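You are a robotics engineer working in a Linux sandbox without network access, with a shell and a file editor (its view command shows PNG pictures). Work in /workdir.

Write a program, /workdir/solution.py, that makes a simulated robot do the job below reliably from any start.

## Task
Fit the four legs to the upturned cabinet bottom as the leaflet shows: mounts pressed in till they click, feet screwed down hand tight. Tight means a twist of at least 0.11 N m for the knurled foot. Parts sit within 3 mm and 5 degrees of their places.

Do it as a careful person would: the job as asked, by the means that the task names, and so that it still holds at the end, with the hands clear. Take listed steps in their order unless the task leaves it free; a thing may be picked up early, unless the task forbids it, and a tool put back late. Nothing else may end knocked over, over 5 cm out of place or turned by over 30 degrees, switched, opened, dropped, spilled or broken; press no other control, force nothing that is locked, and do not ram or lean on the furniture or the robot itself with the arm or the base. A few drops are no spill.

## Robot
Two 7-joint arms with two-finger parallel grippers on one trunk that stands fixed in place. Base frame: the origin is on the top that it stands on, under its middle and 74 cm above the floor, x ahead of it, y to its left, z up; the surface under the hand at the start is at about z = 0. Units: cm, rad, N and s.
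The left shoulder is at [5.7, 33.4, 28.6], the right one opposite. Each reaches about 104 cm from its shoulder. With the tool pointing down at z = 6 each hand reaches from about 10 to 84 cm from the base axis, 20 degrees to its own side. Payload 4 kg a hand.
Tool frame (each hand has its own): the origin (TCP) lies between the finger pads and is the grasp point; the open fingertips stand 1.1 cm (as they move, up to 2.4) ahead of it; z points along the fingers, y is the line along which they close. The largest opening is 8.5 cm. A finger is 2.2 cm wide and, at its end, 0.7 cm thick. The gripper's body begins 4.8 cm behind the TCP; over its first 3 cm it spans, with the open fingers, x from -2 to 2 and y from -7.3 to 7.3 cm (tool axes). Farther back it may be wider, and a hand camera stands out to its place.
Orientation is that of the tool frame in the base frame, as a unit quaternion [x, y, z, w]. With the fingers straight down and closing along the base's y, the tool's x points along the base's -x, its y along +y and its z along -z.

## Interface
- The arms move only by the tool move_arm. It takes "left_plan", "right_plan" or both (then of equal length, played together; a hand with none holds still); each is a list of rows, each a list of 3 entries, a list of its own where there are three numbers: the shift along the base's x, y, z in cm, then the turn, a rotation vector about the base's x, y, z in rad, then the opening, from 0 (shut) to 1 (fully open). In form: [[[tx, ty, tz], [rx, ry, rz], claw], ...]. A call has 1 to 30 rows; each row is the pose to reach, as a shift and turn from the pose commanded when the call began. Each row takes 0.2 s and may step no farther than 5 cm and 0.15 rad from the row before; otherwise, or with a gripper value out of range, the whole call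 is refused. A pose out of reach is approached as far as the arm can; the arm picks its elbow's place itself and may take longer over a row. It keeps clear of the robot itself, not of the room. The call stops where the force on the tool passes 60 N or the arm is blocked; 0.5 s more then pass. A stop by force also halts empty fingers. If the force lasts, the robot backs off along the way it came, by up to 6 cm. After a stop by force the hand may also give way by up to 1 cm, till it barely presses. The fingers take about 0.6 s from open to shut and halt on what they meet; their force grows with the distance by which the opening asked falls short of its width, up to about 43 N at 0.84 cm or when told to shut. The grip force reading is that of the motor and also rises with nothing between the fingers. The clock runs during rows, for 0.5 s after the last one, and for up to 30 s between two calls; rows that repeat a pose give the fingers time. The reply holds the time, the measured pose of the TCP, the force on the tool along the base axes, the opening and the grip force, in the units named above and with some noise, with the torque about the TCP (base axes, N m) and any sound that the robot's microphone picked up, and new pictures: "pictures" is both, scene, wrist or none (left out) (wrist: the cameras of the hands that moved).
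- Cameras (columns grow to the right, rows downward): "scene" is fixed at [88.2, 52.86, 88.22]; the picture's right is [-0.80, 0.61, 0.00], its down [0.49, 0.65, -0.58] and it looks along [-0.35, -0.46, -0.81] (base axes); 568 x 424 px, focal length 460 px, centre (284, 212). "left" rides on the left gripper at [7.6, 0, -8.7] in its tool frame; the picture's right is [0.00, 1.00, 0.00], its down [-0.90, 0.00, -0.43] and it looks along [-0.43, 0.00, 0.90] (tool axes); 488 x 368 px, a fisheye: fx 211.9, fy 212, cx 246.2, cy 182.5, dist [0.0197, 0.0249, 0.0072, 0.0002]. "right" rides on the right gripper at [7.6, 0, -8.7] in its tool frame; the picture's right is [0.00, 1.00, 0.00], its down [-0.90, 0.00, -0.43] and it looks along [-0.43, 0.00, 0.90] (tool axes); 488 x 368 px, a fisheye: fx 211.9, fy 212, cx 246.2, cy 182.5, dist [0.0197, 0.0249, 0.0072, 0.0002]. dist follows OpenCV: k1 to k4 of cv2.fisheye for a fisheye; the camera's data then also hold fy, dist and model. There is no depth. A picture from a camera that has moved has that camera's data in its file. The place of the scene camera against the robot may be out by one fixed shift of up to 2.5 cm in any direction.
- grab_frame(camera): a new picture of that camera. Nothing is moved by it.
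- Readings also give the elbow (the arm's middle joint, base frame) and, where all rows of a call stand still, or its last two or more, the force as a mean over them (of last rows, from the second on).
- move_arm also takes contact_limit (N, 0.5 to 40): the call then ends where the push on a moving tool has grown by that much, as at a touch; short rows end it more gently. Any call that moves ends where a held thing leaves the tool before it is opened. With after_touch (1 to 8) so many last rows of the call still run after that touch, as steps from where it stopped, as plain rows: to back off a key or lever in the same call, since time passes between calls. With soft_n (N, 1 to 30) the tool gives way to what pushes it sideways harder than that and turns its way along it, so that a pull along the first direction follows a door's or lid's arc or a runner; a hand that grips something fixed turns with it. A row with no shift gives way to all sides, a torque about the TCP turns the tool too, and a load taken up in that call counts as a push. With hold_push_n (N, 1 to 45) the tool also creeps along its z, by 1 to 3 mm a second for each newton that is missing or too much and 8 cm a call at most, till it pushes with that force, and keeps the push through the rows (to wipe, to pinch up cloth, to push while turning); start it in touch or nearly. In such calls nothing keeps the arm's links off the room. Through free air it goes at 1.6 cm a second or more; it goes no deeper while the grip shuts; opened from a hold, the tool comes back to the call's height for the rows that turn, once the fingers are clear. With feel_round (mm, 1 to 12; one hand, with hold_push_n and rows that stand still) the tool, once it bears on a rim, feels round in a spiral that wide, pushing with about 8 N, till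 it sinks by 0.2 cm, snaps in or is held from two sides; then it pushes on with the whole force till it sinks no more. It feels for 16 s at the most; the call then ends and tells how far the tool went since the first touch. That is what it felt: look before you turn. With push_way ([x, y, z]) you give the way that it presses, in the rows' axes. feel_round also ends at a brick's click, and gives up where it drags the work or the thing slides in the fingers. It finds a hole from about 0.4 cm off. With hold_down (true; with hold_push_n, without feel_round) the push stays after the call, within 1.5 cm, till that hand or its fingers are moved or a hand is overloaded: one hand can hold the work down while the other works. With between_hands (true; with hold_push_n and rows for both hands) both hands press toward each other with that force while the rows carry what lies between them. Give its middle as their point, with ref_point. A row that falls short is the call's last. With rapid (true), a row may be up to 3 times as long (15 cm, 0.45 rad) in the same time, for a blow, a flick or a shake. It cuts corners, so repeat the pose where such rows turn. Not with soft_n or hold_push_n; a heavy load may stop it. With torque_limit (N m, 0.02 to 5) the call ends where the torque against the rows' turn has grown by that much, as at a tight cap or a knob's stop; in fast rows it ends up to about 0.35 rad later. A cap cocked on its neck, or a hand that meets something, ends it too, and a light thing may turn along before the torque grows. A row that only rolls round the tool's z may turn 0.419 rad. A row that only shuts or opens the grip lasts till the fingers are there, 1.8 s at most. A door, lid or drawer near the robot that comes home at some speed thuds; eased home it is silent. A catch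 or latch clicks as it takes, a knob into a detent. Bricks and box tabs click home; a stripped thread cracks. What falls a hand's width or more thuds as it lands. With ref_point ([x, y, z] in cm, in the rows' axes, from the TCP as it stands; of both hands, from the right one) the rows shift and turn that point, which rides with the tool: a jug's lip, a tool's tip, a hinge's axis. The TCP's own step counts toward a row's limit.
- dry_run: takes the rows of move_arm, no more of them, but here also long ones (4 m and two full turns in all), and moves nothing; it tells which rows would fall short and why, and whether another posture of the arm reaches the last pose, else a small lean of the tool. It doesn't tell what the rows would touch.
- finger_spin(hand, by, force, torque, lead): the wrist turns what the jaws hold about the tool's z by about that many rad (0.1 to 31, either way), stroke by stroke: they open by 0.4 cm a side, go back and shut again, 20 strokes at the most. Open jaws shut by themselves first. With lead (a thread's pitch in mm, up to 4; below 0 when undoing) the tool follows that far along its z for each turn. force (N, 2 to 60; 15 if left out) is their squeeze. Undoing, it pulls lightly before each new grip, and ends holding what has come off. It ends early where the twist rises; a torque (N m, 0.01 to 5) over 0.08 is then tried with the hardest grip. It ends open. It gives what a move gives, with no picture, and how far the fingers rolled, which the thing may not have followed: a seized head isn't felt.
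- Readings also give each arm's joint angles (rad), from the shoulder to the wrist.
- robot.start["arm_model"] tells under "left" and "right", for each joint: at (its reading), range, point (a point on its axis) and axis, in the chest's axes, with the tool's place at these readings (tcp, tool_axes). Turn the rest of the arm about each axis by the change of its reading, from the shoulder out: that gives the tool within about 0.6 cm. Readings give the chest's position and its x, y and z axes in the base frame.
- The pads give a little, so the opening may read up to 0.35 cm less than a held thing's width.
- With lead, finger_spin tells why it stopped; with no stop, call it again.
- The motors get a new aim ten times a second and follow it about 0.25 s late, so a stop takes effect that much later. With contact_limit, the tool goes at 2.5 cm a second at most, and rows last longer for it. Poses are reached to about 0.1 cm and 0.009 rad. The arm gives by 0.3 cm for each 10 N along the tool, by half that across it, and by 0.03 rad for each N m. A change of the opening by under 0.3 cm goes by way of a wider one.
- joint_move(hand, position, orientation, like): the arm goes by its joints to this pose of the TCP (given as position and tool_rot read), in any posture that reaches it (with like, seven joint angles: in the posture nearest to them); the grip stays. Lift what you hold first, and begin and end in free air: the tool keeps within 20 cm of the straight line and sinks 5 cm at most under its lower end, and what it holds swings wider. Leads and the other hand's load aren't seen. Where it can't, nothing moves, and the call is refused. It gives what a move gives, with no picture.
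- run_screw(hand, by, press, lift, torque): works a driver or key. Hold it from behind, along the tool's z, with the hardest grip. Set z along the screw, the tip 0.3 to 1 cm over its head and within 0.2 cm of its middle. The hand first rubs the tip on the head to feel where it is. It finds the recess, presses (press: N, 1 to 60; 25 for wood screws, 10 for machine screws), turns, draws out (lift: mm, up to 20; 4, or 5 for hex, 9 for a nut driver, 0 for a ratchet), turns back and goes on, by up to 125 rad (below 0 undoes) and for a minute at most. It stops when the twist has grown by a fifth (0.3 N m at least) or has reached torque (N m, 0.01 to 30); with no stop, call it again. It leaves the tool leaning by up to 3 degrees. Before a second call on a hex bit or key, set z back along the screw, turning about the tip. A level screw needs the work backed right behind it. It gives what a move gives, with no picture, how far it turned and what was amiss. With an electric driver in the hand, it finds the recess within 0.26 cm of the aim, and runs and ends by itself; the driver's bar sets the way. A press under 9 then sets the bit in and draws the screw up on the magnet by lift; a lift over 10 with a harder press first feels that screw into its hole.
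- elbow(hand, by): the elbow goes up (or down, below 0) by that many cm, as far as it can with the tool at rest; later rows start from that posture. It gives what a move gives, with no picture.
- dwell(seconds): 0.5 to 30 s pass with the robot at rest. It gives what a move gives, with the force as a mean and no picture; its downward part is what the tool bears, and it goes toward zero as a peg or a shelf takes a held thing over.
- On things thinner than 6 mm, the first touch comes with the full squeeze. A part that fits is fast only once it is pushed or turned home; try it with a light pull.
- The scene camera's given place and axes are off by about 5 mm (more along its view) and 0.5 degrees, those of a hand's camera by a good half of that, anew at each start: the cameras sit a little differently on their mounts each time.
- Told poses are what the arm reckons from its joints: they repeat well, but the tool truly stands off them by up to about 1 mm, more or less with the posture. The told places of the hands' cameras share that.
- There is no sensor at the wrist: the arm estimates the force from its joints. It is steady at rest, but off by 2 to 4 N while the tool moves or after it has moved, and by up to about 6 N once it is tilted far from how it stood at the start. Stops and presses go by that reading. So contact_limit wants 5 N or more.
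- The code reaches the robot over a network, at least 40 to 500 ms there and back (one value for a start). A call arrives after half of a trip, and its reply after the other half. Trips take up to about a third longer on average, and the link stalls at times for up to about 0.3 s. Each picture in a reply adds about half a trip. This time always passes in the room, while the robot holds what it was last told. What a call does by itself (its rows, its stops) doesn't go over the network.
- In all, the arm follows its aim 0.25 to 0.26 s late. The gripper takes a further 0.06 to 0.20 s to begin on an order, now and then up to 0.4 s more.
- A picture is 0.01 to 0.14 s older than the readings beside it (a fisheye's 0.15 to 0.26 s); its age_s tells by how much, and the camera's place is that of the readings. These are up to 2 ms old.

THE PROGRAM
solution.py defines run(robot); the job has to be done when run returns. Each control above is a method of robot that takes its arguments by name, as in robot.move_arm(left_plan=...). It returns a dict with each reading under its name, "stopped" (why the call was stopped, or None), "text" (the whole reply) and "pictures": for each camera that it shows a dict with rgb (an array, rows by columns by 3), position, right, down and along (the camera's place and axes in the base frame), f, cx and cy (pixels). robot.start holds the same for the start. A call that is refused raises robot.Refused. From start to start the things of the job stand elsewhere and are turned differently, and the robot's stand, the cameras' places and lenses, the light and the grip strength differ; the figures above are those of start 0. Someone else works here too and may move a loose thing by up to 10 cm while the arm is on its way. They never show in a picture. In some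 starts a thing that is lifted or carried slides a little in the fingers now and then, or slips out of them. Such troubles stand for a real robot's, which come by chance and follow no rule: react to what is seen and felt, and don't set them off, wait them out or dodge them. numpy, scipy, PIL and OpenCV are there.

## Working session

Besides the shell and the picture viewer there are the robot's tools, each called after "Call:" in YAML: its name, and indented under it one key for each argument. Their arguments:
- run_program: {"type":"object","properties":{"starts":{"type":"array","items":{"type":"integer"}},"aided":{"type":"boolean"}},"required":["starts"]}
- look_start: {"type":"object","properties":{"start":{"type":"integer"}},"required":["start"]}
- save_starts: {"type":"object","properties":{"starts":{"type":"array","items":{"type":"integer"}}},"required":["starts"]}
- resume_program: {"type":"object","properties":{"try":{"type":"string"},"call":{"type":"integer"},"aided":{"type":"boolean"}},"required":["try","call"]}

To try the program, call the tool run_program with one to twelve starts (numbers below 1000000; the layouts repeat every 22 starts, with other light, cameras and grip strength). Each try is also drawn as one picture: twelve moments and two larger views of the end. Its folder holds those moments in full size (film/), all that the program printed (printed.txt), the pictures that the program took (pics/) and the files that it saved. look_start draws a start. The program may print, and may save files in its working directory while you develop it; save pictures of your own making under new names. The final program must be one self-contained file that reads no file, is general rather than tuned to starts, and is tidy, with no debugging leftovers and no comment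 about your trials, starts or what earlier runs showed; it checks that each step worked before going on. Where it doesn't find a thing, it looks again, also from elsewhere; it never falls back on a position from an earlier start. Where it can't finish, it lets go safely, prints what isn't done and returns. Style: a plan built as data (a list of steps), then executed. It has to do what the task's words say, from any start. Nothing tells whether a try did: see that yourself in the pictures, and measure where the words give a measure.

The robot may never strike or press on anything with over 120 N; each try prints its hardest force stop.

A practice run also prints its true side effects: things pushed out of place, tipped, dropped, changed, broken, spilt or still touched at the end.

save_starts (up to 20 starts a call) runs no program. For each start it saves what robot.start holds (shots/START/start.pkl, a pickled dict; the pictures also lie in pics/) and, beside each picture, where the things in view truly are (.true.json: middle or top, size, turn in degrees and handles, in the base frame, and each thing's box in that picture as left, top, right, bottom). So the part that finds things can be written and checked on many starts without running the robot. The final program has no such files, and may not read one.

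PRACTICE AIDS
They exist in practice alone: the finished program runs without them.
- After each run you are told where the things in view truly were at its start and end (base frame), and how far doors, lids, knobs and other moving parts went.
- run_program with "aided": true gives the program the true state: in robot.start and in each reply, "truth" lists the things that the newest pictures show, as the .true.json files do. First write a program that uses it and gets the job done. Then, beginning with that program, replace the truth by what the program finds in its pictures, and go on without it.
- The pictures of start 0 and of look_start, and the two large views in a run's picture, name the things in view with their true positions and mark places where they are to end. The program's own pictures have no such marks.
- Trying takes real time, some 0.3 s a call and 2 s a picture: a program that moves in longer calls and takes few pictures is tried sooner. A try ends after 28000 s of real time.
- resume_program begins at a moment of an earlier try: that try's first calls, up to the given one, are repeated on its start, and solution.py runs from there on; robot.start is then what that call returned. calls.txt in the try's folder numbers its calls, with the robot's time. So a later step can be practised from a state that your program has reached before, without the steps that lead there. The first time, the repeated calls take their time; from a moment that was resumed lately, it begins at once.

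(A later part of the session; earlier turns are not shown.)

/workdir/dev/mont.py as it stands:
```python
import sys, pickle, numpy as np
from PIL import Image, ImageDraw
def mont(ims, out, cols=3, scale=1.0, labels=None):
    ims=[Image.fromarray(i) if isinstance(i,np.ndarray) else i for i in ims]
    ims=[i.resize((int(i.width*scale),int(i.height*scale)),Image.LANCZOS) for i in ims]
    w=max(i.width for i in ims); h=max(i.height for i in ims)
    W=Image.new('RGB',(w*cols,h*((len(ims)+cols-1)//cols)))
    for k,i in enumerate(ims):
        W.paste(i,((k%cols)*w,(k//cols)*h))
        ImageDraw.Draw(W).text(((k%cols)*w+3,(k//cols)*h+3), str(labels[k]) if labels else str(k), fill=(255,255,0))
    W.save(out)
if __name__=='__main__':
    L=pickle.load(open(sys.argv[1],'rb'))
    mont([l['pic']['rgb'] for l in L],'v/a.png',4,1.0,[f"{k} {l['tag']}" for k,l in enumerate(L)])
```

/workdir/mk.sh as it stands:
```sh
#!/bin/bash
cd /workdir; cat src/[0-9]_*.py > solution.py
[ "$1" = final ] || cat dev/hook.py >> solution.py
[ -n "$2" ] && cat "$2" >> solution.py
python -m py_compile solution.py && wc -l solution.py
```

```bash
cd /workdir && cat src/5_hand.py src/6_bench.py
```

```text
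# ---------------------------------------------------------------- the hands

class Trouble(Exception):
    """Something went wrong that another look and another go may mend."""


class Hand:
    MIDDLE_TURN, TURN_RANGE = 2.55, 2.7     # the wrist's roll about the vertical, from straight ahead to its own side

    def __init__(self, robot, name, side):
        self.robot, self.name, self.side = robot, name, side
        model = robot.start['arm_model'][name]
        chain = np.array([model['point'][k] for k in (1, 3, 5)] + [model['tcp']])
        self.shoulder = chain[0] + robot.start['chest position']
        self.upper_arm, self.forearm, self.hand_length = np.linalg.norm(np.diff(chain, axis=0), axis=1)
        self.mounting = np.zeros(6)     # the camera's true place against its told one
        self.claw = 1.0
        self.load = None                # the held part, in the tool's axes
        self.heard = ''
        self.read(robot.start)

    def read(self, reply):
        self.reply = reply
        self.tool = pose(reply[self.name + '_position'], Rotation.from_quat(reply[self.name + '_tool_rot']).as_matrix())
        self.width = reply[self.name + '_opening']
        self.roll = reply[self.name + '_joint angles'][6]
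        self.heard += ' '.join(line for line in reply['text'].split('\n') if 'heard' in line)
        return reply

    def split(self, frame, near=None):
        """An orientation as a lean from straight down and a turn about the vertical."""
        near = self.side * self.MIDDLE_TURN if near is None else near
        lean = unit(np.cross(-UP, frame[:3, 2])) * angle_between(-UP, frame[:3, 2])
        return lean, near + wrap(heading(rot(-lean) @ frame[:3, :3] @ DOWN) - near)

    def off_middle(self, frame):
        return abs(self.split(frame)[1] - self.side * self.MIDDLE_TURN)

    def elbow(self, tool):
        """Roughly where the elbow is with the tool at this pose; None if the arm can't get there."""
        wrist = apply(tool, -self.hand_length * UP)
        span = np.linalg.norm(wrist - self.shoulder)
        if not 26 < span < self.upper_arm + self.forearm - 1.2:
            return None
        way = (wrist - self.shoulder) / span
        along = (span ** 2 + self.upper_arm ** 2 - self.forearm ** 2) / (2 * span)
        elbow = self.shoulder + along * way + math.sqrt(self.upper_arm ** 2 - along ** 2) * unit(UP - way[2] * way)
        return elbow if angle_between(wrist - elbow, tool[:3, 2]) < 2.02 else None

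    def path(self, stops, step=4.0, swing=0.13):
        """Poses in small steps from the first stop through the others, with the wrist kept off its end."""
        poses = []
        lean, turn = self.split(stops[0], self.side * (self.MIDDLE_TURN - self.roll) if stops[0] is self.tool else None)
        for start, goal in zip(stops, stops[1:]):
            new_lean, new_turn = self.split(goal, turn)
            if abs(new_turn - turn) > 0.3:
                new_turn = self.split(goal)[1]
            count = max(1, math.ceil(max(distance(start, goal) / step,
                                         (np.linalg.norm(new_lean - lean) + abs(new_turn - turn)) / swing)))
            for t in np.arange(1, count + 1) / count:
                poses.append(pose((1 - t) * start[:3, 3] + t * goal[:3, 3],
                                  rot((1 - t) * lean + t * new_lean) @ rot_z((1 - t) * turn + t * new_turn) @ DOWN))
            poses.append(goal)
            lean, turn = new_lean, new_turn
        return poses

    def rows(self, poses):
        return {self.name + '_plan': [[(frame[:3, 3] - self.tool[:3, 3]).tolist(),
                                       rotvec(frame[:3, :3] @ self.tool[:3, :3].T).tolist(), self.claw] for frame in poses]}

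    def can_go(self, stops):
        try:
            return 'fall short' not in self.robot.dry_run(**self.rows(self.path([self.tool] + stops, 30, 0.9)))['text']
        except self.robot.Refused:
            return False

    def play(self, poses, **options):
        """Run through the poses in one call, and tell why it stopped early, if it did."""
        stopped = self.read(self.robot.move_arm(**self.rows(poses), **options))['stopped']
        if self.load and self.claw == 0 and self.width < self.load.kind.width - 1.0:
            name, self.load = self.load.kind.name, None
            raise Trouble(f'the {name} slipped out of the {self.name} hand')
        return stopped

    def move(self, *stops, step=4.0):
        """Go through the stops in free air."""
        poses = self.path([self.tool, *stops], step)
        for first in range(0, len(poses), 30):
            stopped = self.play(poses[first:first + 30])
            if stopped:
                raise Trouble(f'the {self.name} arm was stopped: {stopped}')
        if distance(self.tool, stops[-1]) > 1.0:
            raise Trouble(f'the {self.name} arm fell short')

    def settle(self, goal):
        """Take up the last millimetre to the goal."""
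        for _ in range(3):
            self.move(goal)
            if distance(self.tool, goal) < 0.04 and np.linalg.norm(rotvec(self.tool[:3, :3] @ goal[:3, :3].T)) < 0.005:
                break

    def feel(self, goal, force, step=0.5):
        """Go slowly toward the goal, and tell whether something was touched on the way."""
        step = max(step, distance(self.tool, goal) / 28)
        return bool(self.play(self.path([self.tool, goal], step), contact_limit=force))

    def set_fingers(self, width):
        self.claw = min(1.0, width / FULL_OPENING)
        self.play([self.tool] * 3)

    def look(self):
        self.play([self.tool], pictures='wrist')
        return View(self.reply['pictures'][self.name], self.tool, round(self.width, 1), self.mounting)


# ---------------------------------------------------------------- the bench as it is known, and ways across it

CRUISE = 11.0           # the least height for anything that crosses the bench, so that it passes over a standing leg
STAND_OFF = 5.0         # how far behind the grip the hand has a last look
FINGER_ROOM = 2.4       # how much wider than a part the fingers open
MAX_PITCH = 0.45        # a part that is held farther off its axis is stood up and taken anew
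STAND_SPOTS = [(0, 0), (7, 0), (0, -8), (0, 8), (-5, 0)]


class Bench:
    def __init__(self):
        self.panel = pose([52, 0, PANEL_TOP])
        self.board = None
        self.leaflet = None
        self.loose = []
        self.spots = []     # grey places that no part explains
        self.fitted = {}    # (kind, station) to the part's pose in the panel's axes

    def station(self, number):
        return self.panel @ pose(lifted(STATIONS[number], 0), rot_z(math.pi / 2))

    def fitted_part(self, kind, number):
        return Part(kind, self.panel @ self.fitted[kind, number])

    def parts(self, without=()):
        return ([part for part in self.loose if part not in without]
                + [self.fitted_part(*key) for key in self.fitted if key not in without])

    def solids(self, without=()):
        solids = [(self.panel, Prism(PANEL_OUTLINE, -1.8, 0))]
        if self.board is not None:
            solids += [(self.board, prism) for prism in BOARD]
        if self.leaflet is not None:
            solids.append((self.leaflet @ LEAFLET_AXES, LEAFLET))
        solids += [(part.frame, prism) for part in self.parts(without) for prism in part.kind.prisms[:3]]
        return [(np.linalg.inv(frame), prism, apply(frame, prism.corners)) for frame, prism in solids]

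    def stands(self, kind, leans):
        """Poses in which a part can be left on the middle of the panel, each with its lean."""
        for (x, y), lean, yaw in itertools.product(STAND_SPOTS, leans, np.arange(12) * math.pi / 6):
            axes = rot_z(yaw) @ rot([lean, 0, 0])
            yield self.panel @ pose([x, y, -(kind.corners @ axes[2]).min()], axes), abs(lean)


def room(solids, points):
    """The least gap between the points and the solids, as far as it is under 2 cm."""
    least = 2.0
    low, high = points.min(0), points.max(0)
    for inverse, prism, corners in solids:
        near, far = corners.min(0) - 2, corners.max(0) + 2
        if (near < high).all() and (far > low).all():
            close = points[((points > near) & (points < far)).all(1)]
            least = min(least, prism.gap(apply(inverse, close)).min(initial=2.0))
    return least


def body_points(width, load=None):
    points = hand_points(round(width, 1))
    return np.vstack([points, apply(load.frame, load.kind.skin)]) if load else points


def arm_room(hand, solids, tools, body):
    """The least gap round hand, load and forearm at these poses; below 0 if one of them is out of reach."""
    least = 2.0
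    for tool in tools:
        elbow = hand.elbow(tool)
        if elbow is None:
            return -9.0
        forearm = np.linspace(apply(tool, -hand.hand_length * UP), elbow, 12)
        forearm = (forearm[:, None] + 6 * np.vstack([np.eye(3), -np.eye(3)])).reshape(-1, 3)
        least = min(least, room(solids, apply(tool, body)), room(solids, forearm))
        if least < 0:
            break
    return least


def find_route(hand, bench, solids, start, goal, body):
    """Stops that lead up, across and down to the goal, clear of everything; None if there are none."""
    def raised(frame, z, x=None):
        return pose([frame[0, 3] if x is None else x, frame[1, 3], z], frame[:3, :3])

    lowest = max(start[2, 3], goal[2, 3])
    if np.linalg.norm((goal - start)[:2, 3]) > 12:
        lowest = max(lowest, CRUISE - min((body @ frame[2, :3]).min() for frame in (start, goal)))
    middle = bench.panel[0, 3]
    for z in lowest + np.array([0, 3, 6, 10, 15]):
        if arm_room(hand, solids, hand.path([raised(goal, z), goal], 2.5), body) < 0.15:
            return None
        for via in ([], [start], [goal], [start, goal]):
            stops = [raised(start, z)] + [raised(frame, z, middle) for frame in via] + [raised(goal, z)]
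            if arm_room(hand, solids, hand.path(stops, 3.0, 0.25)[1:-2], body) > 1.5:
                return [stop for stop in stops if min(distance(stop, start), distance(stop, goal)) > 0.01] + [goal]
    return None


def placings(hand, solids, homes, load):
    """Of the homes (pose and cost) for the load, those that the hand can serve, the cheapest first."""
    options = []
    for home, cost in homes:
        tool = home @ np.linalg.inv(load.frame)
        lean = angle_between(tool[:3, 2], -UP)
        if lean < 1.6 and hand.off_middle(tool) < hand.TURN_RANGE and hand.elbow(tool) is not None:
            options.append((cost + 0.3 * lean + 0.05 * hand.off_middle(tool) ** 2, home, tool))
    width = load.kind.width
    for _, home, tool in sorted(options, key=lambda option: option[0]):
        leaving = [tool, nudged(tool, [0, 0, -STAND_OFF, 0, 0, 0])]
        if (arm_room(hand, solids, [tool], body_points(width)) > 0.4
                and arm_room(hand, solids, leaving, body_points(width + FINGER_ROOM)) > 0.4
                and arm_room(hand, solids, [shifted(tool, z * UP) for z in (1, 4, 8)], body_points(width, load)) > 0.4):
            yield home, tool


def grip_options(hand, solids, part):
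    """The grips on a loose part that leave room all round: cost, grip and pitch, the cheapest first."""
    options = []
    opened, shut = body_points(part.kind.width + FINGER_ROOM), body_points(part.kind.width)
    for grip, pitch, cost in grips(part.kind):
        tool = part.frame @ grip
        lean = angle_between(tool[:3, 2], -UP)
        if lean < 1.15 and abs(tool[2, 1]) < 0.65 and hand.off_middle(tool) < hand.TURN_RANGE:
            cost += 0.3 * lean + 0.3 * abs(tool[2, 1]) + 0.015 * hand.off_middle(tool) ** 2 + 0.5 * (pitch > MAX_PITCH)
            options.append((cost, grip, pitch, tool))
    ready = []
    for cost, grip, pitch, tool in sorted(options, key=lambda option: option[0]):
        while ready and ready[0][0] <= cost:
            yield ready.pop(0)
        gap = arm_room(hand, solids, [tool] + [nudged(tool, [0, 0, -back, 0, 0, 0]) for back in (2.5, STAND_OFF)], opened)
        if gap > 0.2:
            gap = min(gap, arm_room(hand, solids, [shifted(tool, z * UP) for z in (0, 3, 7, 11)], shut))
        if gap > 0.2:
            ready = sorted(ready + [(cost + 0.4 * max(0, 1.2 - gap) ** 2, grip, pitch)], key=lambda option: option[0])
    yield from ready
```

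```bash
cd /workdir && cat src/7_job.py dev/hook.py dev/lib.py
```

```text
# ---------------------------------------------------------------- the job

# Poses of the tool to look from, as: ahead of the panel's middle, to the hand's own side, height, turn, lean about y.
PANEL_LOOKS = [(0, 0, 22, 0, 0), (3, 0, 16, 0, -0.25), (0, 4, 18, 1.5, 0), (-2, 2, 20, 3.0, 0)]
SURVEY_LOOKS = [(6, 4, 22, 3.0, -0.1), (7, 22, 22, 3.0, 0), (7, 38, 22, 3.0, 0), (-6, 36, 24, 1.6, 0),
                (-10, 42, 24, 0, 0.2), (-10, 24, 24, 0, 0.2), (7, 18, 23, 0, 0), (7, 38, 23, 0, 0)]
BELOW = {LEG: MOUNT, FOOT: LEG}


class Job:
    def __init__(self, robot):
        self.robot = robot
        self.hands = [Hand(robot, 'right', -1), Hand(robot, 'left', 1)]
        self.bench = Bench()

    # ------------------------------------------------------------ getting about

    def park(self, hand):
        goal = pose([46, self.bench.panel[1, 3] + 47 * hand.side, 29], rot_z(hand.split(hand.tool)[1]) @ DOWN)
        if distance(hand.tool, goal) > 8:
            self.go(hand, goal)

    def take_turn(self, hand):
        for other in self.hands:
            if other is not hand:
                self.park(other)

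    def route(self, hand, goal, width=None):
        body = body_points(width or hand.width, hand.load)
        stops = find_route(hand, self.bench, self.bench.solids(), hand.tool, goal, body)
        return stops if stops and hand.can_go(stops) else None

    def go(self, hand, goal):
        stops = self.route(hand, goal)
        if not stops:
            raise Trouble(f'the {hand.name} hand has no clear way')
        hand.move(*stops)

    def look_from(self, hand, tools):
        """Views from those of the poses that the hand can get to."""
        self.take_turn(hand)
        views = []
        for tool in tools:
            stops = self.route(hand, tool, FULL_OPENING)
            if stops:
                hand.claw = 1.0
                hand.move(*stops)
                views.append(hand.look())
        return views

    def round_panel(self, hand, looks):
        x, y = self.bench.panel[:2, 3]
        return self.look_from(hand, [pose([x + ahead, y + aside * hand.side, z], rot([0, lean, 0]) @ rot_z(turn * hand.side) @ DOWN)
                                     for ahead, aside, z, turn, lean in looks])

    def hand_for(self, point):
        return self.hands[int(point[1] > self.bench.panel[1, 3])]

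    # ------------------------------------------------------------ looking

    def find_panel(self):
        for hand, looks in itertools.product(self.hands, ([(0, 0, 25, 0, 0)], [(0, 14, 28, 0, 0), (0, -10, 28, 0, 0)])):
            panel, quality = find_panel(self.round_panel(hand, looks))
            if quality > 0.5:
                if self.bench.board is None or distance(panel, self.bench.panel) > 1 or abs(heading(panel) - heading(self.bench.panel)) > 0.04:
                    self.bench.panel = panel
                return
        raise Trouble('the panel is not to be seen')

    def get_bearings(self):
        """Find the panel, set both cameras right by its holes, and find the leaflet and the parts."""
        self.find_panel()
        views = []
        for hand in self.hands:
            own = self.round_panel(hand, PANEL_LOOKS + SURVEY_LOOKS)
            panel, hand.mounting, holes = fit_holes(own, self.bench.panel, hand.mounting, True)
            if holes < 20:
                raise Trouble('too few holes are to be seen in the panel')
            self.bench.panel = pose(panel[:3, 3], rot_z(heading(panel)))
            views += own
        self.bench.board = shifted(self.bench.panel, -PANEL_TOP * UP)
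        self.take_stock(views)

    def survey(self):
        self.find_panel()
        self.take_stock([view for hand in self.hands for view in self.round_panel(hand, SURVEY_LOOKS)])

    def take_stock(self, views):
        bench = self.bench
        bench.leaflet = find_leaflet(views, bench.board)[0]
        bench.loose = []
        middle = bench.board[:2, 3]
        parts, bench.spots = find_parts(views, middle - [36, 46], middle + [26, 48], bench.parts())
        for kind in KINDS:
            spare = len(STATIONS) - sum(key[0] is kind for key in bench.fitted)
            bench.loose += sorted((part for part in parts if part.kind is kind), key=lambda part: -part.quality)[:spare]

    def look_closer(self, spot):
        """Look at a place from several sides, and take what stands there into stock."""
        hand = self.hand_for(spot)
        x = min(max(spot[0], self.bench.board[0, 3] - 12), self.bench.board[0, 3] + 10)
        views = self.look_from(hand, [pose([x + ahead, spot[1] + aside * hand.side, 18], rot_z(turn * hand.side) @ DOWN)
                                      for ahead, aside, turn in ((3, 6, 0.3), (0, -3, 1.6), (-2, 5, 3.0), (2, 2, 4.4))])
        parts = find_parts(views, spot[:2] - 7, spot[:2] + 7, self.bench.parts())[0]
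        self.bench.loose += parts
        return parts

    def choose(self, kind, number):
        """The loose part of this kind to fit next, looked for again if none is known."""
        for search in range(3):
            while True:
                parts = [part for part in self.bench.loose if part.kind is kind]
                if parts:
                    return min(parts, key=lambda part: distance(part.frame, self.bench.station(number)))
                if not self.bench.spots or not search:
                    break
                self.look_closer(self.bench.spots.pop(0))
            if search < 2:
                self.survey()
        raise Trouble(f'no loose {kind.name} is to be found')

    def measure_load(self, hand, view, thorough=False):
        """Bring the held part's pose in the hand up to date, and tell how far it had moved."""
        kind, before = hand.load.kind, view.tool @ hand.load.frame
        others = self.bench.parts()
        fit = refine(kind, before, [view], others=others, slack=(0.3, 0.3, 0.3, 0.1, 0.1, 0.3))
        if fit.quality < 0.6:
            starts = [view.tool @ pose([x, 0, z], rot([0, swing, 0])) @ hand.load.frame
                      for x in (-0.7, 0, 0.7) for z in (-0.5, 0.5, 1.5) for swing in (-0.3, 0, 0.3)]
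            fit = max([fit] + [refine(kind, start, [view], others=others) for start in starts], key=lambda part: part.evidence)
        if thorough:
            fit = polish(fit, [view], others, slack=(0.3, 0.3, 0.3, 0.1, 0.1, 0.3))
        if fit.quality < 0.45:
            raise Trouble(f'the {kind.name} does not sit well in the hand')
        hand.load.frame = np.linalg.inv(view.tool) @ fit.frame
        return distance(fit.frame, before)

    # ------------------------------------------------------------ taking and leaving parts

    def seats(self, kind, number, base=None):
        """The poses in which a part is home at a station, given the pose of what takes it."""
        if base is None:
            base = self.bench.station(number) if kind is MOUNT else self.bench.fitted_part(BELOW[kind], number).frame
        return [(base @ pose(kind.seat * UP) @ turn, 0) for turn in kind.turns()]

    def stands(self, kind, below):
        """Poses to leave a part in that lean less than the given angle."""
        leans = [sign * lean for lean in kind.rests + ((0.75,) if kind is MOUNT else ()) for sign in (1, -1)
                 if lean < below and (lean or sign > 0)]
        return list(self.bench.stands(kind, leans))

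    def pick(self, hand, part, number):
        """Take up a part, and tell whether it is held so that it can go straight to its station."""
        kind, bench = part.kind, self.bench
        around, opened = bench.solids([part]), kind.width + FINGER_ROOM
        stands, seats = self.stands(kind, max(0.1, tilt(part.frame) - 0.4)), self.seats(kind, number)
        at_station = bench.solids([part, (BELOW.get(kind), number)])
        for _, grip, pitch in grip_options(hand, around, part):
            load = Part(kind, np.linalg.inv(grip))
            direct = pitch < MAX_PITCH and any(placings(hand, at_station, [(shifted(seat, kind.entry * UP), 0) for seat, _ in seats], load))
            if not direct and not any(placings(hand, around, stands, load)):
                continue
            tool = part.frame @ grip
            stops = find_route(hand, bench, bench.solids(), hand.tool, nudged(tool, [0, 0, -STAND_OFF, 0, 0, 0]), body_points(opened))
            if stops and hand.can_go(stops + [tool, shifted(tool, 11 * UP)]):
                break
        else:
            raise Trouble(f'there is no way to take hold of a {kind.name}')

        hand.claw = opened / FULL_OPENING
        hand.move(*stops)
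        view, others = hand.look(), bench.parts([part])
        there = refine(kind, part.frame, [view], others=others, slack=(0.1, 0.1, 0.1, 0.05, 0.05, 0.3))
        if there.quality < 0.45 or distance(there.frame, part.frame) > 0.7:
            raise Trouble(f'the {kind.name} is no longer where it was')
        seen = polish(there, [view] + list(part.views[:3]), others)
        tool = matched(seen.frame, part.frame) @ grip
        hand.move(nudged(tool, [0, 0, -STAND_OFF, 0, 0, 0]))
        if hand.feel(tool, 10) and distance(hand.tool, tool) > 0.3:
            raise Trouble(f'the fingers met something on the way to the {kind.name}')
        hand.set_fingers(0)
        if abs(hand.width - kind.width) > 0.45:
            raise Trouble(f'the fingers missed the {kind.name}')
        bench.loose.remove(part)
        hand.load = Part(kind, np.linalg.inv(tool) @ seen.frame)
        hand.move(shifted(hand.tool, 4 * UP), step=1.0)
        return direct

    def let_go(self, hand):
        hand.load = None
        hand.set_fingers(hand.width + FINGER_ROOM)
        hand.move(nudged(hand.tool, [0, 0, -STAND_OFF, 0, 0, 0]), step=1.5)

    def stand_up(self, hand, below=math.pi):
        """Leave the held part on the middle of the panel, as upright as the hand can, and look at it anew."""
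        load = hand.load
        for home, tool in placings(hand, self.bench.solids(), self.stands(load.kind, below), load):
            stops = self.route(hand, shifted(tool, 4 * UP))
            if stops and hand.can_go(stops + [tool, nudged(tool, [0, 0, -STAND_OFF, 0, 0, 0])]):
                break
        else:
            raise Trouble(f'there is no room to put the {load.kind.name} down')
        hand.move(*stops)
        self.measure_load(hand, hand.look())
        tool = matched(home, hand.tool @ load.frame) if load.kind is not MOUNT and tilt(home) < 0.1 else home
        tool = tool @ np.linalg.inv(load.frame)
        hand.move(shifted(tool, 1.2 * UP))
        hand.feel(shifted(tool, -0.15 * UP), 7, 0.15)
        self.let_go(hand)
        hand.move(shifted(hand.tool, 4 * UP))
        self.look_closer(home[:3, 3])

    def measure_base(self, kind, number, views):
        """The pose of what takes the part at a station: the pair of holes, the mount or the leg."""
        if kind is MOUNT:
            station = self.bench.station(number)
            for view in views:
                holes = [find_hole(view, apply(station, [side * PEG_SPAN, 0, 0]), 1.3) for side in (-1, 1)]
                if all(hole is not None for hole in holes) and abs(np.linalg.norm(holes[1] - holes[0]) - 2 * PEG_SPAN) < 0.2:
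                    span = holes[1] - holes[0]
                    return pose((holes[0] + holes[1]) / 2, rot_z(math.atan2(span[1], span[0])))
            raise Trouble('the holes are not where they were')
        base = self.bench.fitted_part(BELOW[kind], number)
        others = self.bench.parts([(base.kind, number)])
        fit = refine(base.kind, base.frame, views, (9, 6, 4, 3, 2, 2), others, slack=(1, 1, 0.02, 0.003, 0.003, 0.1 if kind is LEG else 0.003))
        if fit.quality < 0.5:
            raise Trouble(f'the {base.kind.name} is not where it was')
        return fit.frame

    def insert(self, hand, number):
        """Put the held part in at a station."""
        kind, bench = hand.load.kind, self.bench
        solids = bench.solids([(BELOW.get(kind), number)])
        for poised, tool in placings(hand, solids, [(shifted(seat, kind.entry * UP), 0) for seat, _ in self.seats(kind, number)], hand.load):
            back = -6.5 * unit(tool[:3, 0] * [1, 1, 0])
            overhead = shifted(tool, back + 3 * UP)
            middle = shifted(overhead, bench.panel[:3, 3] * [1, 1, 0] - (overhead @ hand.load.frame)[:3, 3] * [1, 1, 0] - back / 2)
            middle[2, 3] = max(middle[2, 3], CRUISE + 4)
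            stops = self.route(hand, middle)
            onward = stops and find_route(hand, bench, bench.solids(), middle, overhead, body_points(kind.width, hand.load))
            if onward and hand.can_go(stops + onward + [tool, shifted(tool, -kind.entry * UP)]):
                break
        else:
            raise Trouble(f'there is no way to bring the {kind.name} to its station')
        hand.move(*stops)
        self.measure_load(hand, hand.look(), thorough=True)
        hand.move(*onward)
        for attempt in range(3):
            view = hand.look()
            self.measure_load(hand, view)
            base = self.measure_base(kind, number, [view])
            if kind is FOOT:
                seat = matched(self.seats(kind, number, base)[0][0], hand.tool @ hand.load.frame)
            else:
                seat = max((seat for seat, _ in self.seats(kind, number, base)), key=lambda seat: seat[:3, 0] @ (hand.tool @ hand.load.frame)[:3, 0])
            tool = seat @ np.linalg.inv(hand.load.frame)
            hand.move(shifted(tool, (kind.entry + 2.5) * UP))
            hand.settle(shifted(tool, (kind.entry + 0.5) * UP))
            hand.heard = ''
            if self.press_in(hand, seat, attempt):
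                self.let_go(hand)
                return seat
            hand.move(shifted(tool, (kind.entry + 3) * UP), overhead, step=1.5)
        raise Trouble(f'the {kind.name} does not go in')

    def press_in(self, hand, seat, attempt):
        """Lower the held part into its seat, and tell whether it is home."""
        def proud():
            return (hand.tool @ hand.load.frame)[2, 3] - seat[2, 3]

        kind = hand.load.kind
        hand.feel(shifted(hand.tool, -(proud() + 0.6) * UP), 8, 0.25)
        if proud() > 0.6 * kind.entry and attempt:
            hand.play([hand.tool] * 3, hold_push_n=10, feel_round=3, push_way=[0, 0, -1])
        if kind is MOUNT:
            for force in (15, 28):
                if 'snap' not in hand.heard and proud() < 0.7 * kind.entry:
                    hand.feel(shifted(hand.tool, -(proud() + 0.04 * force) * UP), force, 0.15)
            return 'snap' in hand.heard
        return proud() < 0.4

    def check_seated(self, hand, kind, number, seat):
        hand.move(shifted(hand.tool, 2 * UP))
        fit = refine(kind, seat, [hand.look()], others=self.bench.parts([(kind, number)]), slack=(0.3, 0.3, 0.1, 0.05, 0.05, 0.05))
        if fit.quality < 0.45 or distance(fit.frame, seat) > 0.5:
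            raise Trouble(f'the {kind.name} did not stay in its place')

    # ------------------------------------------------------------ the steps

    def fit(self, kind, number):
        while True:
            part = self.choose(kind, number)
            hand = self.hand_for(part.frame[:3, 3])
            self.take_turn(hand)
            if self.pick(hand, part, number):
                break
            self.stand_up(hand, max(0.1, tilt(part.frame) - 0.4))
        seat = self.insert(hand, number)
        self.check_seated(hand, kind, number, seat)
        self.bench.fitted[kind, number] = np.linalg.inv(self.bench.panel) @ seat
        self.last_hand = hand

    def screw_down(self, number):
        hand = self.last_hand
        foot = self.bench.fitted_part(FOOT, number).frame
        axes = rot_z(hand.side * hand.MIDDLE_TURN) @ DOWN
        tool = pose(foot[:3, 3] + (FOOT.holds[0] + fingertip_lead(FOOT.width) - 1.0) * UP, axes)
        self.go(hand, shifted(tool, STAND_OFF * UP))
        hand.move(shifted(tool, 1.5 * UP))
        hand.settle(tool)
        hand.heard = ''
        for _ in range(3):
            reply = hand.read(self.robot.finger_spin(hand=hand.name, by=28, force=5, torque=0.06, lead=10 * THREAD_PITCH))
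            if 'twist' in reply['text']:
                break
        hand.set_fingers(0)
        for _ in range(10):
            if hand.play([nudged(hand.tool, [0, 0, 0, 0, 0, 0.003 * k]) for k in range(1, 31)], torque_limit=0.15):
                break
        hand.play([nudged(hand.tool, [0, 0, 0, 0, 0, -0.01 * k]) for k in range(1, 7)])
        self.let_go(hand)
        self.bench.fitted[FOOT, number] = shifted(self.bench.fitted[FOOT, number], -THREAD_LENGTH * UP)

    def clear_hands(self):
        for hand in self.hands:
            self.park(hand)

    def recover(self):
        """Empty the hands and lift them, then see how things stand."""
        for hand in self.hands:
            if hand.load:
                hand.move(shifted(hand.tool, 2 * UP))
                self.stand_up(hand)
            elif hand.tool[2, 3] < 20:
                hand.set_fingers(max(hand.width, min(hand.width + 1.5, FULL_OPENING)))
                hand.move(nudged(hand.tool, [0, 0, -STAND_OFF, 0, 0, 0]))
        if self.bench.board is not None:
            self.survey()


def make_plan():
    numbers = range(len(STATIONS))
    plan = [('find the panel and the parts', Job.get_bearings, ())]
    plan += [(f'press in mount {number + 1}', Job.fit, (MOUNT, number)) for number in numbers]
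    plan += [(f'put in leg {number + 1}', Job.fit, (LEG, number)) for number in numbers]
    for number in numbers:
        plan += [(f'put on foot {number + 1}', Job.fit, (FOOT, number)),
                 (f'screw down foot {number + 1}', Job.screw_down, (number,))]
    return plan + [('take the hands away', Job.clear_hands, ())]


def run(robot):
    job = Job(robot)
    plan = make_plan()
    for index, (words, action, arguments) in enumerate(plan):
        for attempt in range(4):
            try:
                if attempt:
                    job.recover()
                action(job, *arguments)
                break
            except (Trouble, robot.Refused) as trouble:
                print(f'{words}: {trouble}')
        else:
            print('Not done: ' + '; '.join(step[0] for step in plan[index:]))
            return
    print('All four legs are fitted.')


# ======== development hook (not part of the final program)
import pickle, time, traceback
np.set_printoptions(precision=2, suppress=True, linewidth=200)
_LOG = open('log.txt', 'w'); _VIEWS = []; _S = dict(clock=0, truth=[], n=0)
_NAMES = {'mount': 'leg mount', 'leg': 'cabinet leg', 'foot': 'knurled foot'}
def _say(*a): print('%6.1f #%d' % (_S['clock'], _S['n']), *a, file=_LOG, flush=True)
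class _Proxy:
    def __init__(s, r): s.r = r; s.start = r.start; s.Refused = r.Refused
    def __getattr__(s, name):
        def call(**kw):
            r = getattr(s.r, name)(**kw); _S['n'] += 1
            if r.get('truth'): _S['truth'] = r['truth']
            _S['clock'] = r.get('clock', _S['clock'])
            extra = [l[:230] for l in r['text'].split('\n') if not l.startswith(('left_', 'right_', 'chest', 'clock', 'left joints', 'right joints', 'every row', 'pictures', 'left:', 'right:')) and l.strip()]
            h = kw.get('hand') or ('left' if 'left_plan' in kw else 'right')
            opts = {k: v for k, v in kw.items() if not k.endswith('_plan') and k != 'pictures'}
            if name == 'dry_run':
                if extra: _say('    dry', extra)
            elif extra or opts or r['stopped']: _say('    ', name, opts, r[h + '_position'], 'F', r[h + '_wrist_force'], 'Mz', r[h + '_moment'][2], 'op', r[h + '_opening'], extra)
            for k, p in (r.get('pictures') or {}).items(): _S['pic'] = p; _S['hand'] = k
            return r
        return call
def _err(kind, f):
    T = [t for t in _S['truth'] if t['name'] == _NAMES[kind.name]]
    s = '%s %s yaw %.1f tilt %.1f' % (kind.name, f[:3, 3], math.degrees(heading(f)), math.degrees(tilt(f)))
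    if not T: return s
    t = min(T, key=lambda t: np.linalg.norm(f[:3, 3] - t['centre']))
    return s + ' | err %s yaw %.1f tilt %.1f' % (f[:3, 3] - t['centre'], math.degrees(wrap(heading(f) - math.radians(t['yaw']), 2 * math.pi / (kind.symmetry or 1e4))), math.degrees(tilt(f)) - t['tilt'])
def _wrap(cls, name, after=None, before=None):
    f = getattr(cls, name)
    def g(*a, **k):
        if before: before(*a, **k)
        r = f(*a, **k)
        if after: after(r, *a, **k)
        return r
    setattr(cls, name, g)
def _looked(v, hand):
    v.index = len(_VIEWS)
    _VIEWS.append(dict(pic={**_S['pic'], 'rgb': cv2.imencode('.png', _S['pic']['rgb'])[1]}, tool=hand.tool, width=hand.width, hand=hand.name, mounting=hand.mounting, truth=_S['truth'], call=_S['n'],
                       load=hand.load and (hand.load.kind.name, hand.load.frame.copy()), parts=[(p.kind.name, p.frame) for p in _S['job'].bench.parts()]))
_wrap(Hand, 'look', _looked)
_wrap(Job, '__init__', lambda r, job, robot: _S.update(job=job))
def _stock(r, job, views):
    _say('STOCK panel', job.bench.panel[:3, 3], 'leaflet', job.bench.leaflet[:2, 3], 'spots', len(job.bench.spots), [h.mounting for h in job.hands])
    for p in job.bench.loose: _say('   ', _err(p.kind, p.frame), 'q %.2f' % p.quality)
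_wrap(Job, 'take_stock', _stock)
_wrap(Job, 'look_closer', lambda r, job, spot: _say('closer', spot, [(_err(p.kind, p.frame), round(p.quality, 2)) for p in r]))
_wrap(Job, 'pick', lambda r, job, hand, part, n: _say('  picked direct', r, 'lean %.0f turn %.1f' % (np.degrees(np.linalg.norm(hand.split(hand.tool)[0])), hand.split(hand.tool)[1]), 'op', hand.width, 'load', hand.load.frame[:3, 3], 'pitch %.0f' % np.degrees(angle_between(hand.load.frame[:3, 2], -UP))),
      lambda job, hand, part, n: _say('PICK', hand.name, n, _err(part.kind, part.frame)))
_refine = refine
def refine(*a, **k):
    p = _refine(*a, **k); _S['q'] = p.quality; return p
_wrap(Job, 'measure_load', lambda r, job, hand, view, **k: _say('  v%d load' % view.index, hand.load.frame[:3, 3], 'moved %.2f q %.2f' % (r, _S['q']), _err(hand.load.kind, view.tool @ hand.load.frame)))
_wrap(Job, 'measure_base', lambda r, job, kind, n, views: _say('  v%d base' % views[0].index, 'q %.2f' % _S['q'], _err(BELOW[kind], r) if kind in BELOW else (r[:3, 3], round(math.degrees(heading(r)), 1))))
_wrap(Job, 'press_in', lambda r, job, hand, seat, attempt: _say('  pressed', r, 'attempt', attempt, 'proud %.2f' % ((hand.tool @ hand.load.frame)[2, 3] - seat[2, 3]), hand.heard))
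_wrap(Job, 'check_seated', lambda r, job, hand, kind, n, seat: _say('  SEATED q %.2f' % _S['q'], _err(kind, seat)))
for _n in ('stand_up', 'screw_down', 'recover', 'survey'): _wrap(Job, _n, None, lambda *a, _n=_n, **k: _say(_n.upper()))
_ti = Trouble.__init__
Trouble.__init__ = lambda s, text: (_ti(s, text), _say('TROUBLE', text, 'q %.2f' % _S.get('q', 0), 'v%d' % (len(_VIEWS) - 1)))[0]
_run = run
def run(robot):
    t = time.time()
    try: _run(_Proxy(robot))
    except Exception: traceback.print_exc(file=_LOG); raise
    finally:
        _say('END real %.0f cpu %.0f' % (time.time() - t, time.process_time()))
        pickle.dump(_VIEWS, open('views.pkl', 'wb'))
import glob, pickle, sys, time, os
sys.path.insert(0, '/workdir/dev')
from mont import mont
for f in sorted(glob.glob('/workdir/src/[1-4]_*.py')):
    exec(compile(open(f).read(), f, 'exec'))
np.set_printoptions(precision=2, suppress=True, linewidth=170)
def mkview(l, mounting=np.zeros(6), width=8.5):
    return View(l['pic'], pose(*l['pose']), width, mounting)
NAMES = {'leg mount': MOUNT, 'cabinet leg': LEG, 'knurled foot': FOOT}
def overlay(view, rgb, parts, centre, half=50, scale=4):
    c = np.round(view.project(centre)).astype(int)
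    M = np.array([[scale, 0, (half - c[0]) * scale], [0, scale, (half - c[1]) * scale]], float)
    im = cv2.warpAffine(rgb, M, (2 * half * scale,) * 2, flags=cv2.INTER_CUBIC)
    im = (255 * (im / 255.0) ** 0.7).astype(np.uint8)
    for k, f in parts:
        e = eye_in(f, view)
        for rows, col in ((k.silhouette(e), (0, 255, 0)), (k.seen_marks(e), (255, 0, 0))):
            for p in view.project(apply(f, rows[:, 0])):
                cv2.circle(im, tuple(np.round((M[:, :2] @ p + M[:, 2]) * 4).astype(int)), 4, col, -1, cv2.LINE_AA, 2)
    return im
CAL = pickle.load(open('/workdir/dev/cal.pkl','rb'))
def load(run):
    L = pickle.load(open(run + '/log.pkl', 'rb'))
    truth = {}
    for l in L:
        for t in l.get('truth') or []:
            if t['name'] in NAMES or t['name'] == 'leg leaflet': truth[t['name'], tuple(t['centre'])] = t
    L = [l for l in L if 'pic' in l and l['hand'] in ('left', 'right')]
    V = []
    for l in L:
        v = mkview(l, CAL[run, l['hand']][1]); v.tag, v.hand, v.rgb, v.target = l['tag'], l['hand'], l['pic']['rgb'], l.get('target'); V.append(v)
    return V, list(truth.values())
RUNS = sorted(glob.glob('runs/01[12]_*'))
def overlay2(view, rgb, k, f, half=45, scale=4, others=()):
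    c = np.round(view.project(f[:3,3])).astype(int)
    M = np.array([[scale, 0, (half - c[0]) * scale], [0, scale, (half - c[1]) * scale]], float)
    im = cv2.warpAffine(rgb, M, (2 * half * scale,) * 2, flags=cv2.INTER_CUBIC)
    im = (255 * (im / 255.0) ** 0.7).astype(np.uint8)
    pts, n, found, s = match_edges(k, f, view, 2, others)[:4]
    for p, g, w in zip(view.project(apply(f, pts)), found, s):
        P = lambda p: tuple(np.round((M[:, :2] @ p + M[:, 2]) * 4).astype(int))
        cv2.line(im, P(p), P(p + (g - p) * 3), (255, 255, 0), 1, cv2.LINE_AA, 2)
        cv2.circle(im, P(p), 5, (int(255 * (1 - w)), int(255 * w), 0), -1, cv2.LINE_AA, 2)
    return im
```

```bash
cd /workdir && ./mk.sh && df -h /workdir | tail -1 && ls start0 start0/pics
```

```text
1289 solution.py
/dev/vda        252G  2.0G   80G   3% /
start0:
pics

start0/pics:
000_left.json
000_left.png
000_right.json
000_right.png
000_scene.json
000_scene.png
```

Call:
run_program:
  starts: [100,101]
  aided: true

```text
start 100: the program ran to its end; ended at 678 s after 361 calls; force stops 0; side effects: none; picture: runs/014_start100/film.png
truly, at the start (base frame, cm): cabinet leg middle [63.2, 31.8, 5.2], turned -51.0 degrees; cabinet leg middle [43.1, 35.7, 5.2], turned -20.0 degrees; cabinet leg middle [37.6, 30.6, 5.2], turned 103.0 degrees; cabinet leg middle [69.3, 16.4, 5.2], turned 99.0 degrees; leg mount middle [31.5, -37.6, 2.0], turned 96.0 degrees; leg mount middle [70.2, -44.4, 2.4], turned 53.0 degrees; leg mount middle [73.5, -33.2, 2.4], turned 84.0 degrees; leg mount middle [54.4, -32.0, 3.1], turned 106.0 degrees; knurled foot middle [45.7, -39.1, 2.9], turned -162.0 degrees; knurled foot middle [60.3, -45.7, 2.9], turned 16.0 degrees; knurled foot middle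 [35.0, 22.1, 2.0], turned 8.0 degrees; knurled foot middle [53.3, 31.2, 2.9], turned 90.0 degrees; cabinet bottom panel middle [53.0, -7.0, 1.8], turned 90.0 degrees; leg job board middle [53.5, -7.0, 1.9], turned 90.0 degrees; leg leaflet middle [22.2, -6.2, 13.3], turned 92.0 degrees
truly, at the end (base frame, cm): cabinet leg middle [63.2, 31.8, 5.2], turned -51.0 degrees; cabinet leg middle [43.1, 35.7, 5.2], turned -20.0 degrees; cabinet leg middle [37.6, 30.6, 5.2], turned 103.0 degrees; cabinet leg middle [69.3, 16.4, 5.2], turned 99.0 degrees; leg mount middle [31.5, -37.6, 2.0], turned 96.0 degrees; leg mount middle [70.2, -44.4, 2.4], turned 53.0 degrees; leg mount middle [73.5, -33.2, 2.4], turned 84.0 degrees; leg mount middle [62.2, -18.2, 3.5], turned -90.0 degrees; knurled foot middle [45.7, -39.1, 2.9], turned -162.0 degrees; knurled foot middle [60.3, -45.7, 2.9], turned 16.0 degrees; knurled foot middle [35.0, 22.1, 2.0], turned 8.0 degrees; knurled foot middle [53.3, 31.2, 2.9], turned 90.0 degrees; crew t-shirt middle [42.0, -66.7, 4.6], its own corners (two of the hem, then the upper outer ends) [[28.6, -67.1, 0.6], [42.7, -65.2, 0.5], [32.4, -77.0, 0.8], [33.9, -61.2, 0.5]], the middle of its top edge [55.2, -69.9, 1.3], 14% lying open; washing tray middle [28.0, -68.5, 2.5], turned 90.0 degrees; crew t-shirt middle [14.1, -70.3, 4.6], its own corners (two of the hem, then the upper outer ends) [[27.3, -70.0, 0.6], [13.3, -71.8, 0.5], [23.6, -60.1, 0.8], [22.1, -75.9, 0.5]], the middle of its top edge [0.8, -67.1, 1.3], 14% lying open
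press in mount 1: the mount is no longer where it was
press in mount 2: there is no way to take hold of a mount
press in mount 2: there is no way to take hold of a mount
press in mount 2: there is no way to take hold of a mount
press in mount 2: there is no way to take hold of a mount
Not done: press in mount 2; press in mount 3; press in mount 4; put in leg 1; put in leg 2; put in leg 3; put in leg 4; put on foot 1; screw down foot 1; put on foot 2; screw down foot 2; put on foot 3; screw down foot 3; put on foot 4; screw down foot 4; take the hands away

start 101: the program ran to its end; ended at 1226 s after 481 calls; force stops 0; side effects: none; picture: runs/014_start101/film.png
truly, at the start (base frame, cm): cabinet leg middle [44.4, 39.3, 5.2], turned 59.0 degrees; cabinet leg middle [72.3, 4.6, 4.3], turned 105.0 degrees; cabinet leg middle [69.3, 28.2, 5.2], turned 52.0 degrees; cabinet leg middle [62.9, 39.7, 5.2], turned -118.0 degrees; leg mount middle [62.7, -27.0, 3.1], turned 180.0 degrees; leg mount middle [70.3, -39.2, 2.4], turned 23.0 degrees; leg mount middle [50.9, -27.0, 3.1], turned 180.0 degrees; leg mount middle [54.6, -34.8, 3.0], turned -24.0 degrees; knurled foot middle [43.3, -43.3, 2.9], turned -60.0 degrees; knurled foot middle [30.7, -37.2, 2.0], turned -66.0 degrees; knurled foot middle [50.4, 21.4, 2.9], turned 92.0 degrees; knurled foot middle [34.6, 33.3, 1.9], turned -132.0 degrees; leg leaflet middle [21.3, -4.2, 13.3], turned 89.0 degrees; cabinet bottom panel middle [53.0, -2.0, 1.8], turned 90.0 degrees; leg job board middle [53.5, -2.0, 1.9], turned 90.0 degrees
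truly, at the end (base frame, cm): cabinet leg middle [43.8, -13.2, 7.5], turned 89.0 degrees; cabinet leg middle [62.2, -13.2, 7.5], turned 89.0 degrees; cabinet leg middle [62.2, 9.2, 7.5], turned 89.0 degrees; cabinet leg middle [43.8, 9.2, 7.5], turned -90.0 degrees; leg mount middle [62.2, -13.2, 3.5], turned 90.0 degrees; leg mount middle [43.8, 9.2, 3.5], turned 90.0 degrees; leg mount middle [62.2, 9.2, 3.5], turned -90.0 degrees; leg mount middle [43.8, -13.2, 3.5], turned -90.0 degrees; knurled foot middle [62.2, -13.2, 11.1], turned -83.0 degrees; knurled foot middle [43.8, -13.2, 11.1], turned -31.0 degrees; knurled foot middle [62.2, 9.2, 11.1], turned 80.0 degrees; knurled foot middle [43.8, 9.2, 11.2], turned -152.0 degrees; crew t-shirt middle [41.9, -61.7, 4.6], its own corners (two of the hem, then the upper outer ends) [[28.6, -62.1, 0.6], [42.7, -60.2, 0.5], [32.4, -71.9, 0.8], [33.9, -56.2, 0.5]], the middle of its top edge [55.2, -64.9, 1.3], 14% lying open; washing tray middle [28.0, -63.5, 2.5], turned 90.0 degrees; crew t-shirt middle [14.1, -65.3, 4.6], its own corners (two of the hem, then the upper outer ends) [[27.3, -65.0, 0.6], [13.3, -66.8, 0.5], [23.6, -55.1, 0.8], [22.1, -70.9, 0.5]], the middle of its top edge [0.8, -62.1, 1.3], 14% lying open
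All four legs are fitted.
```

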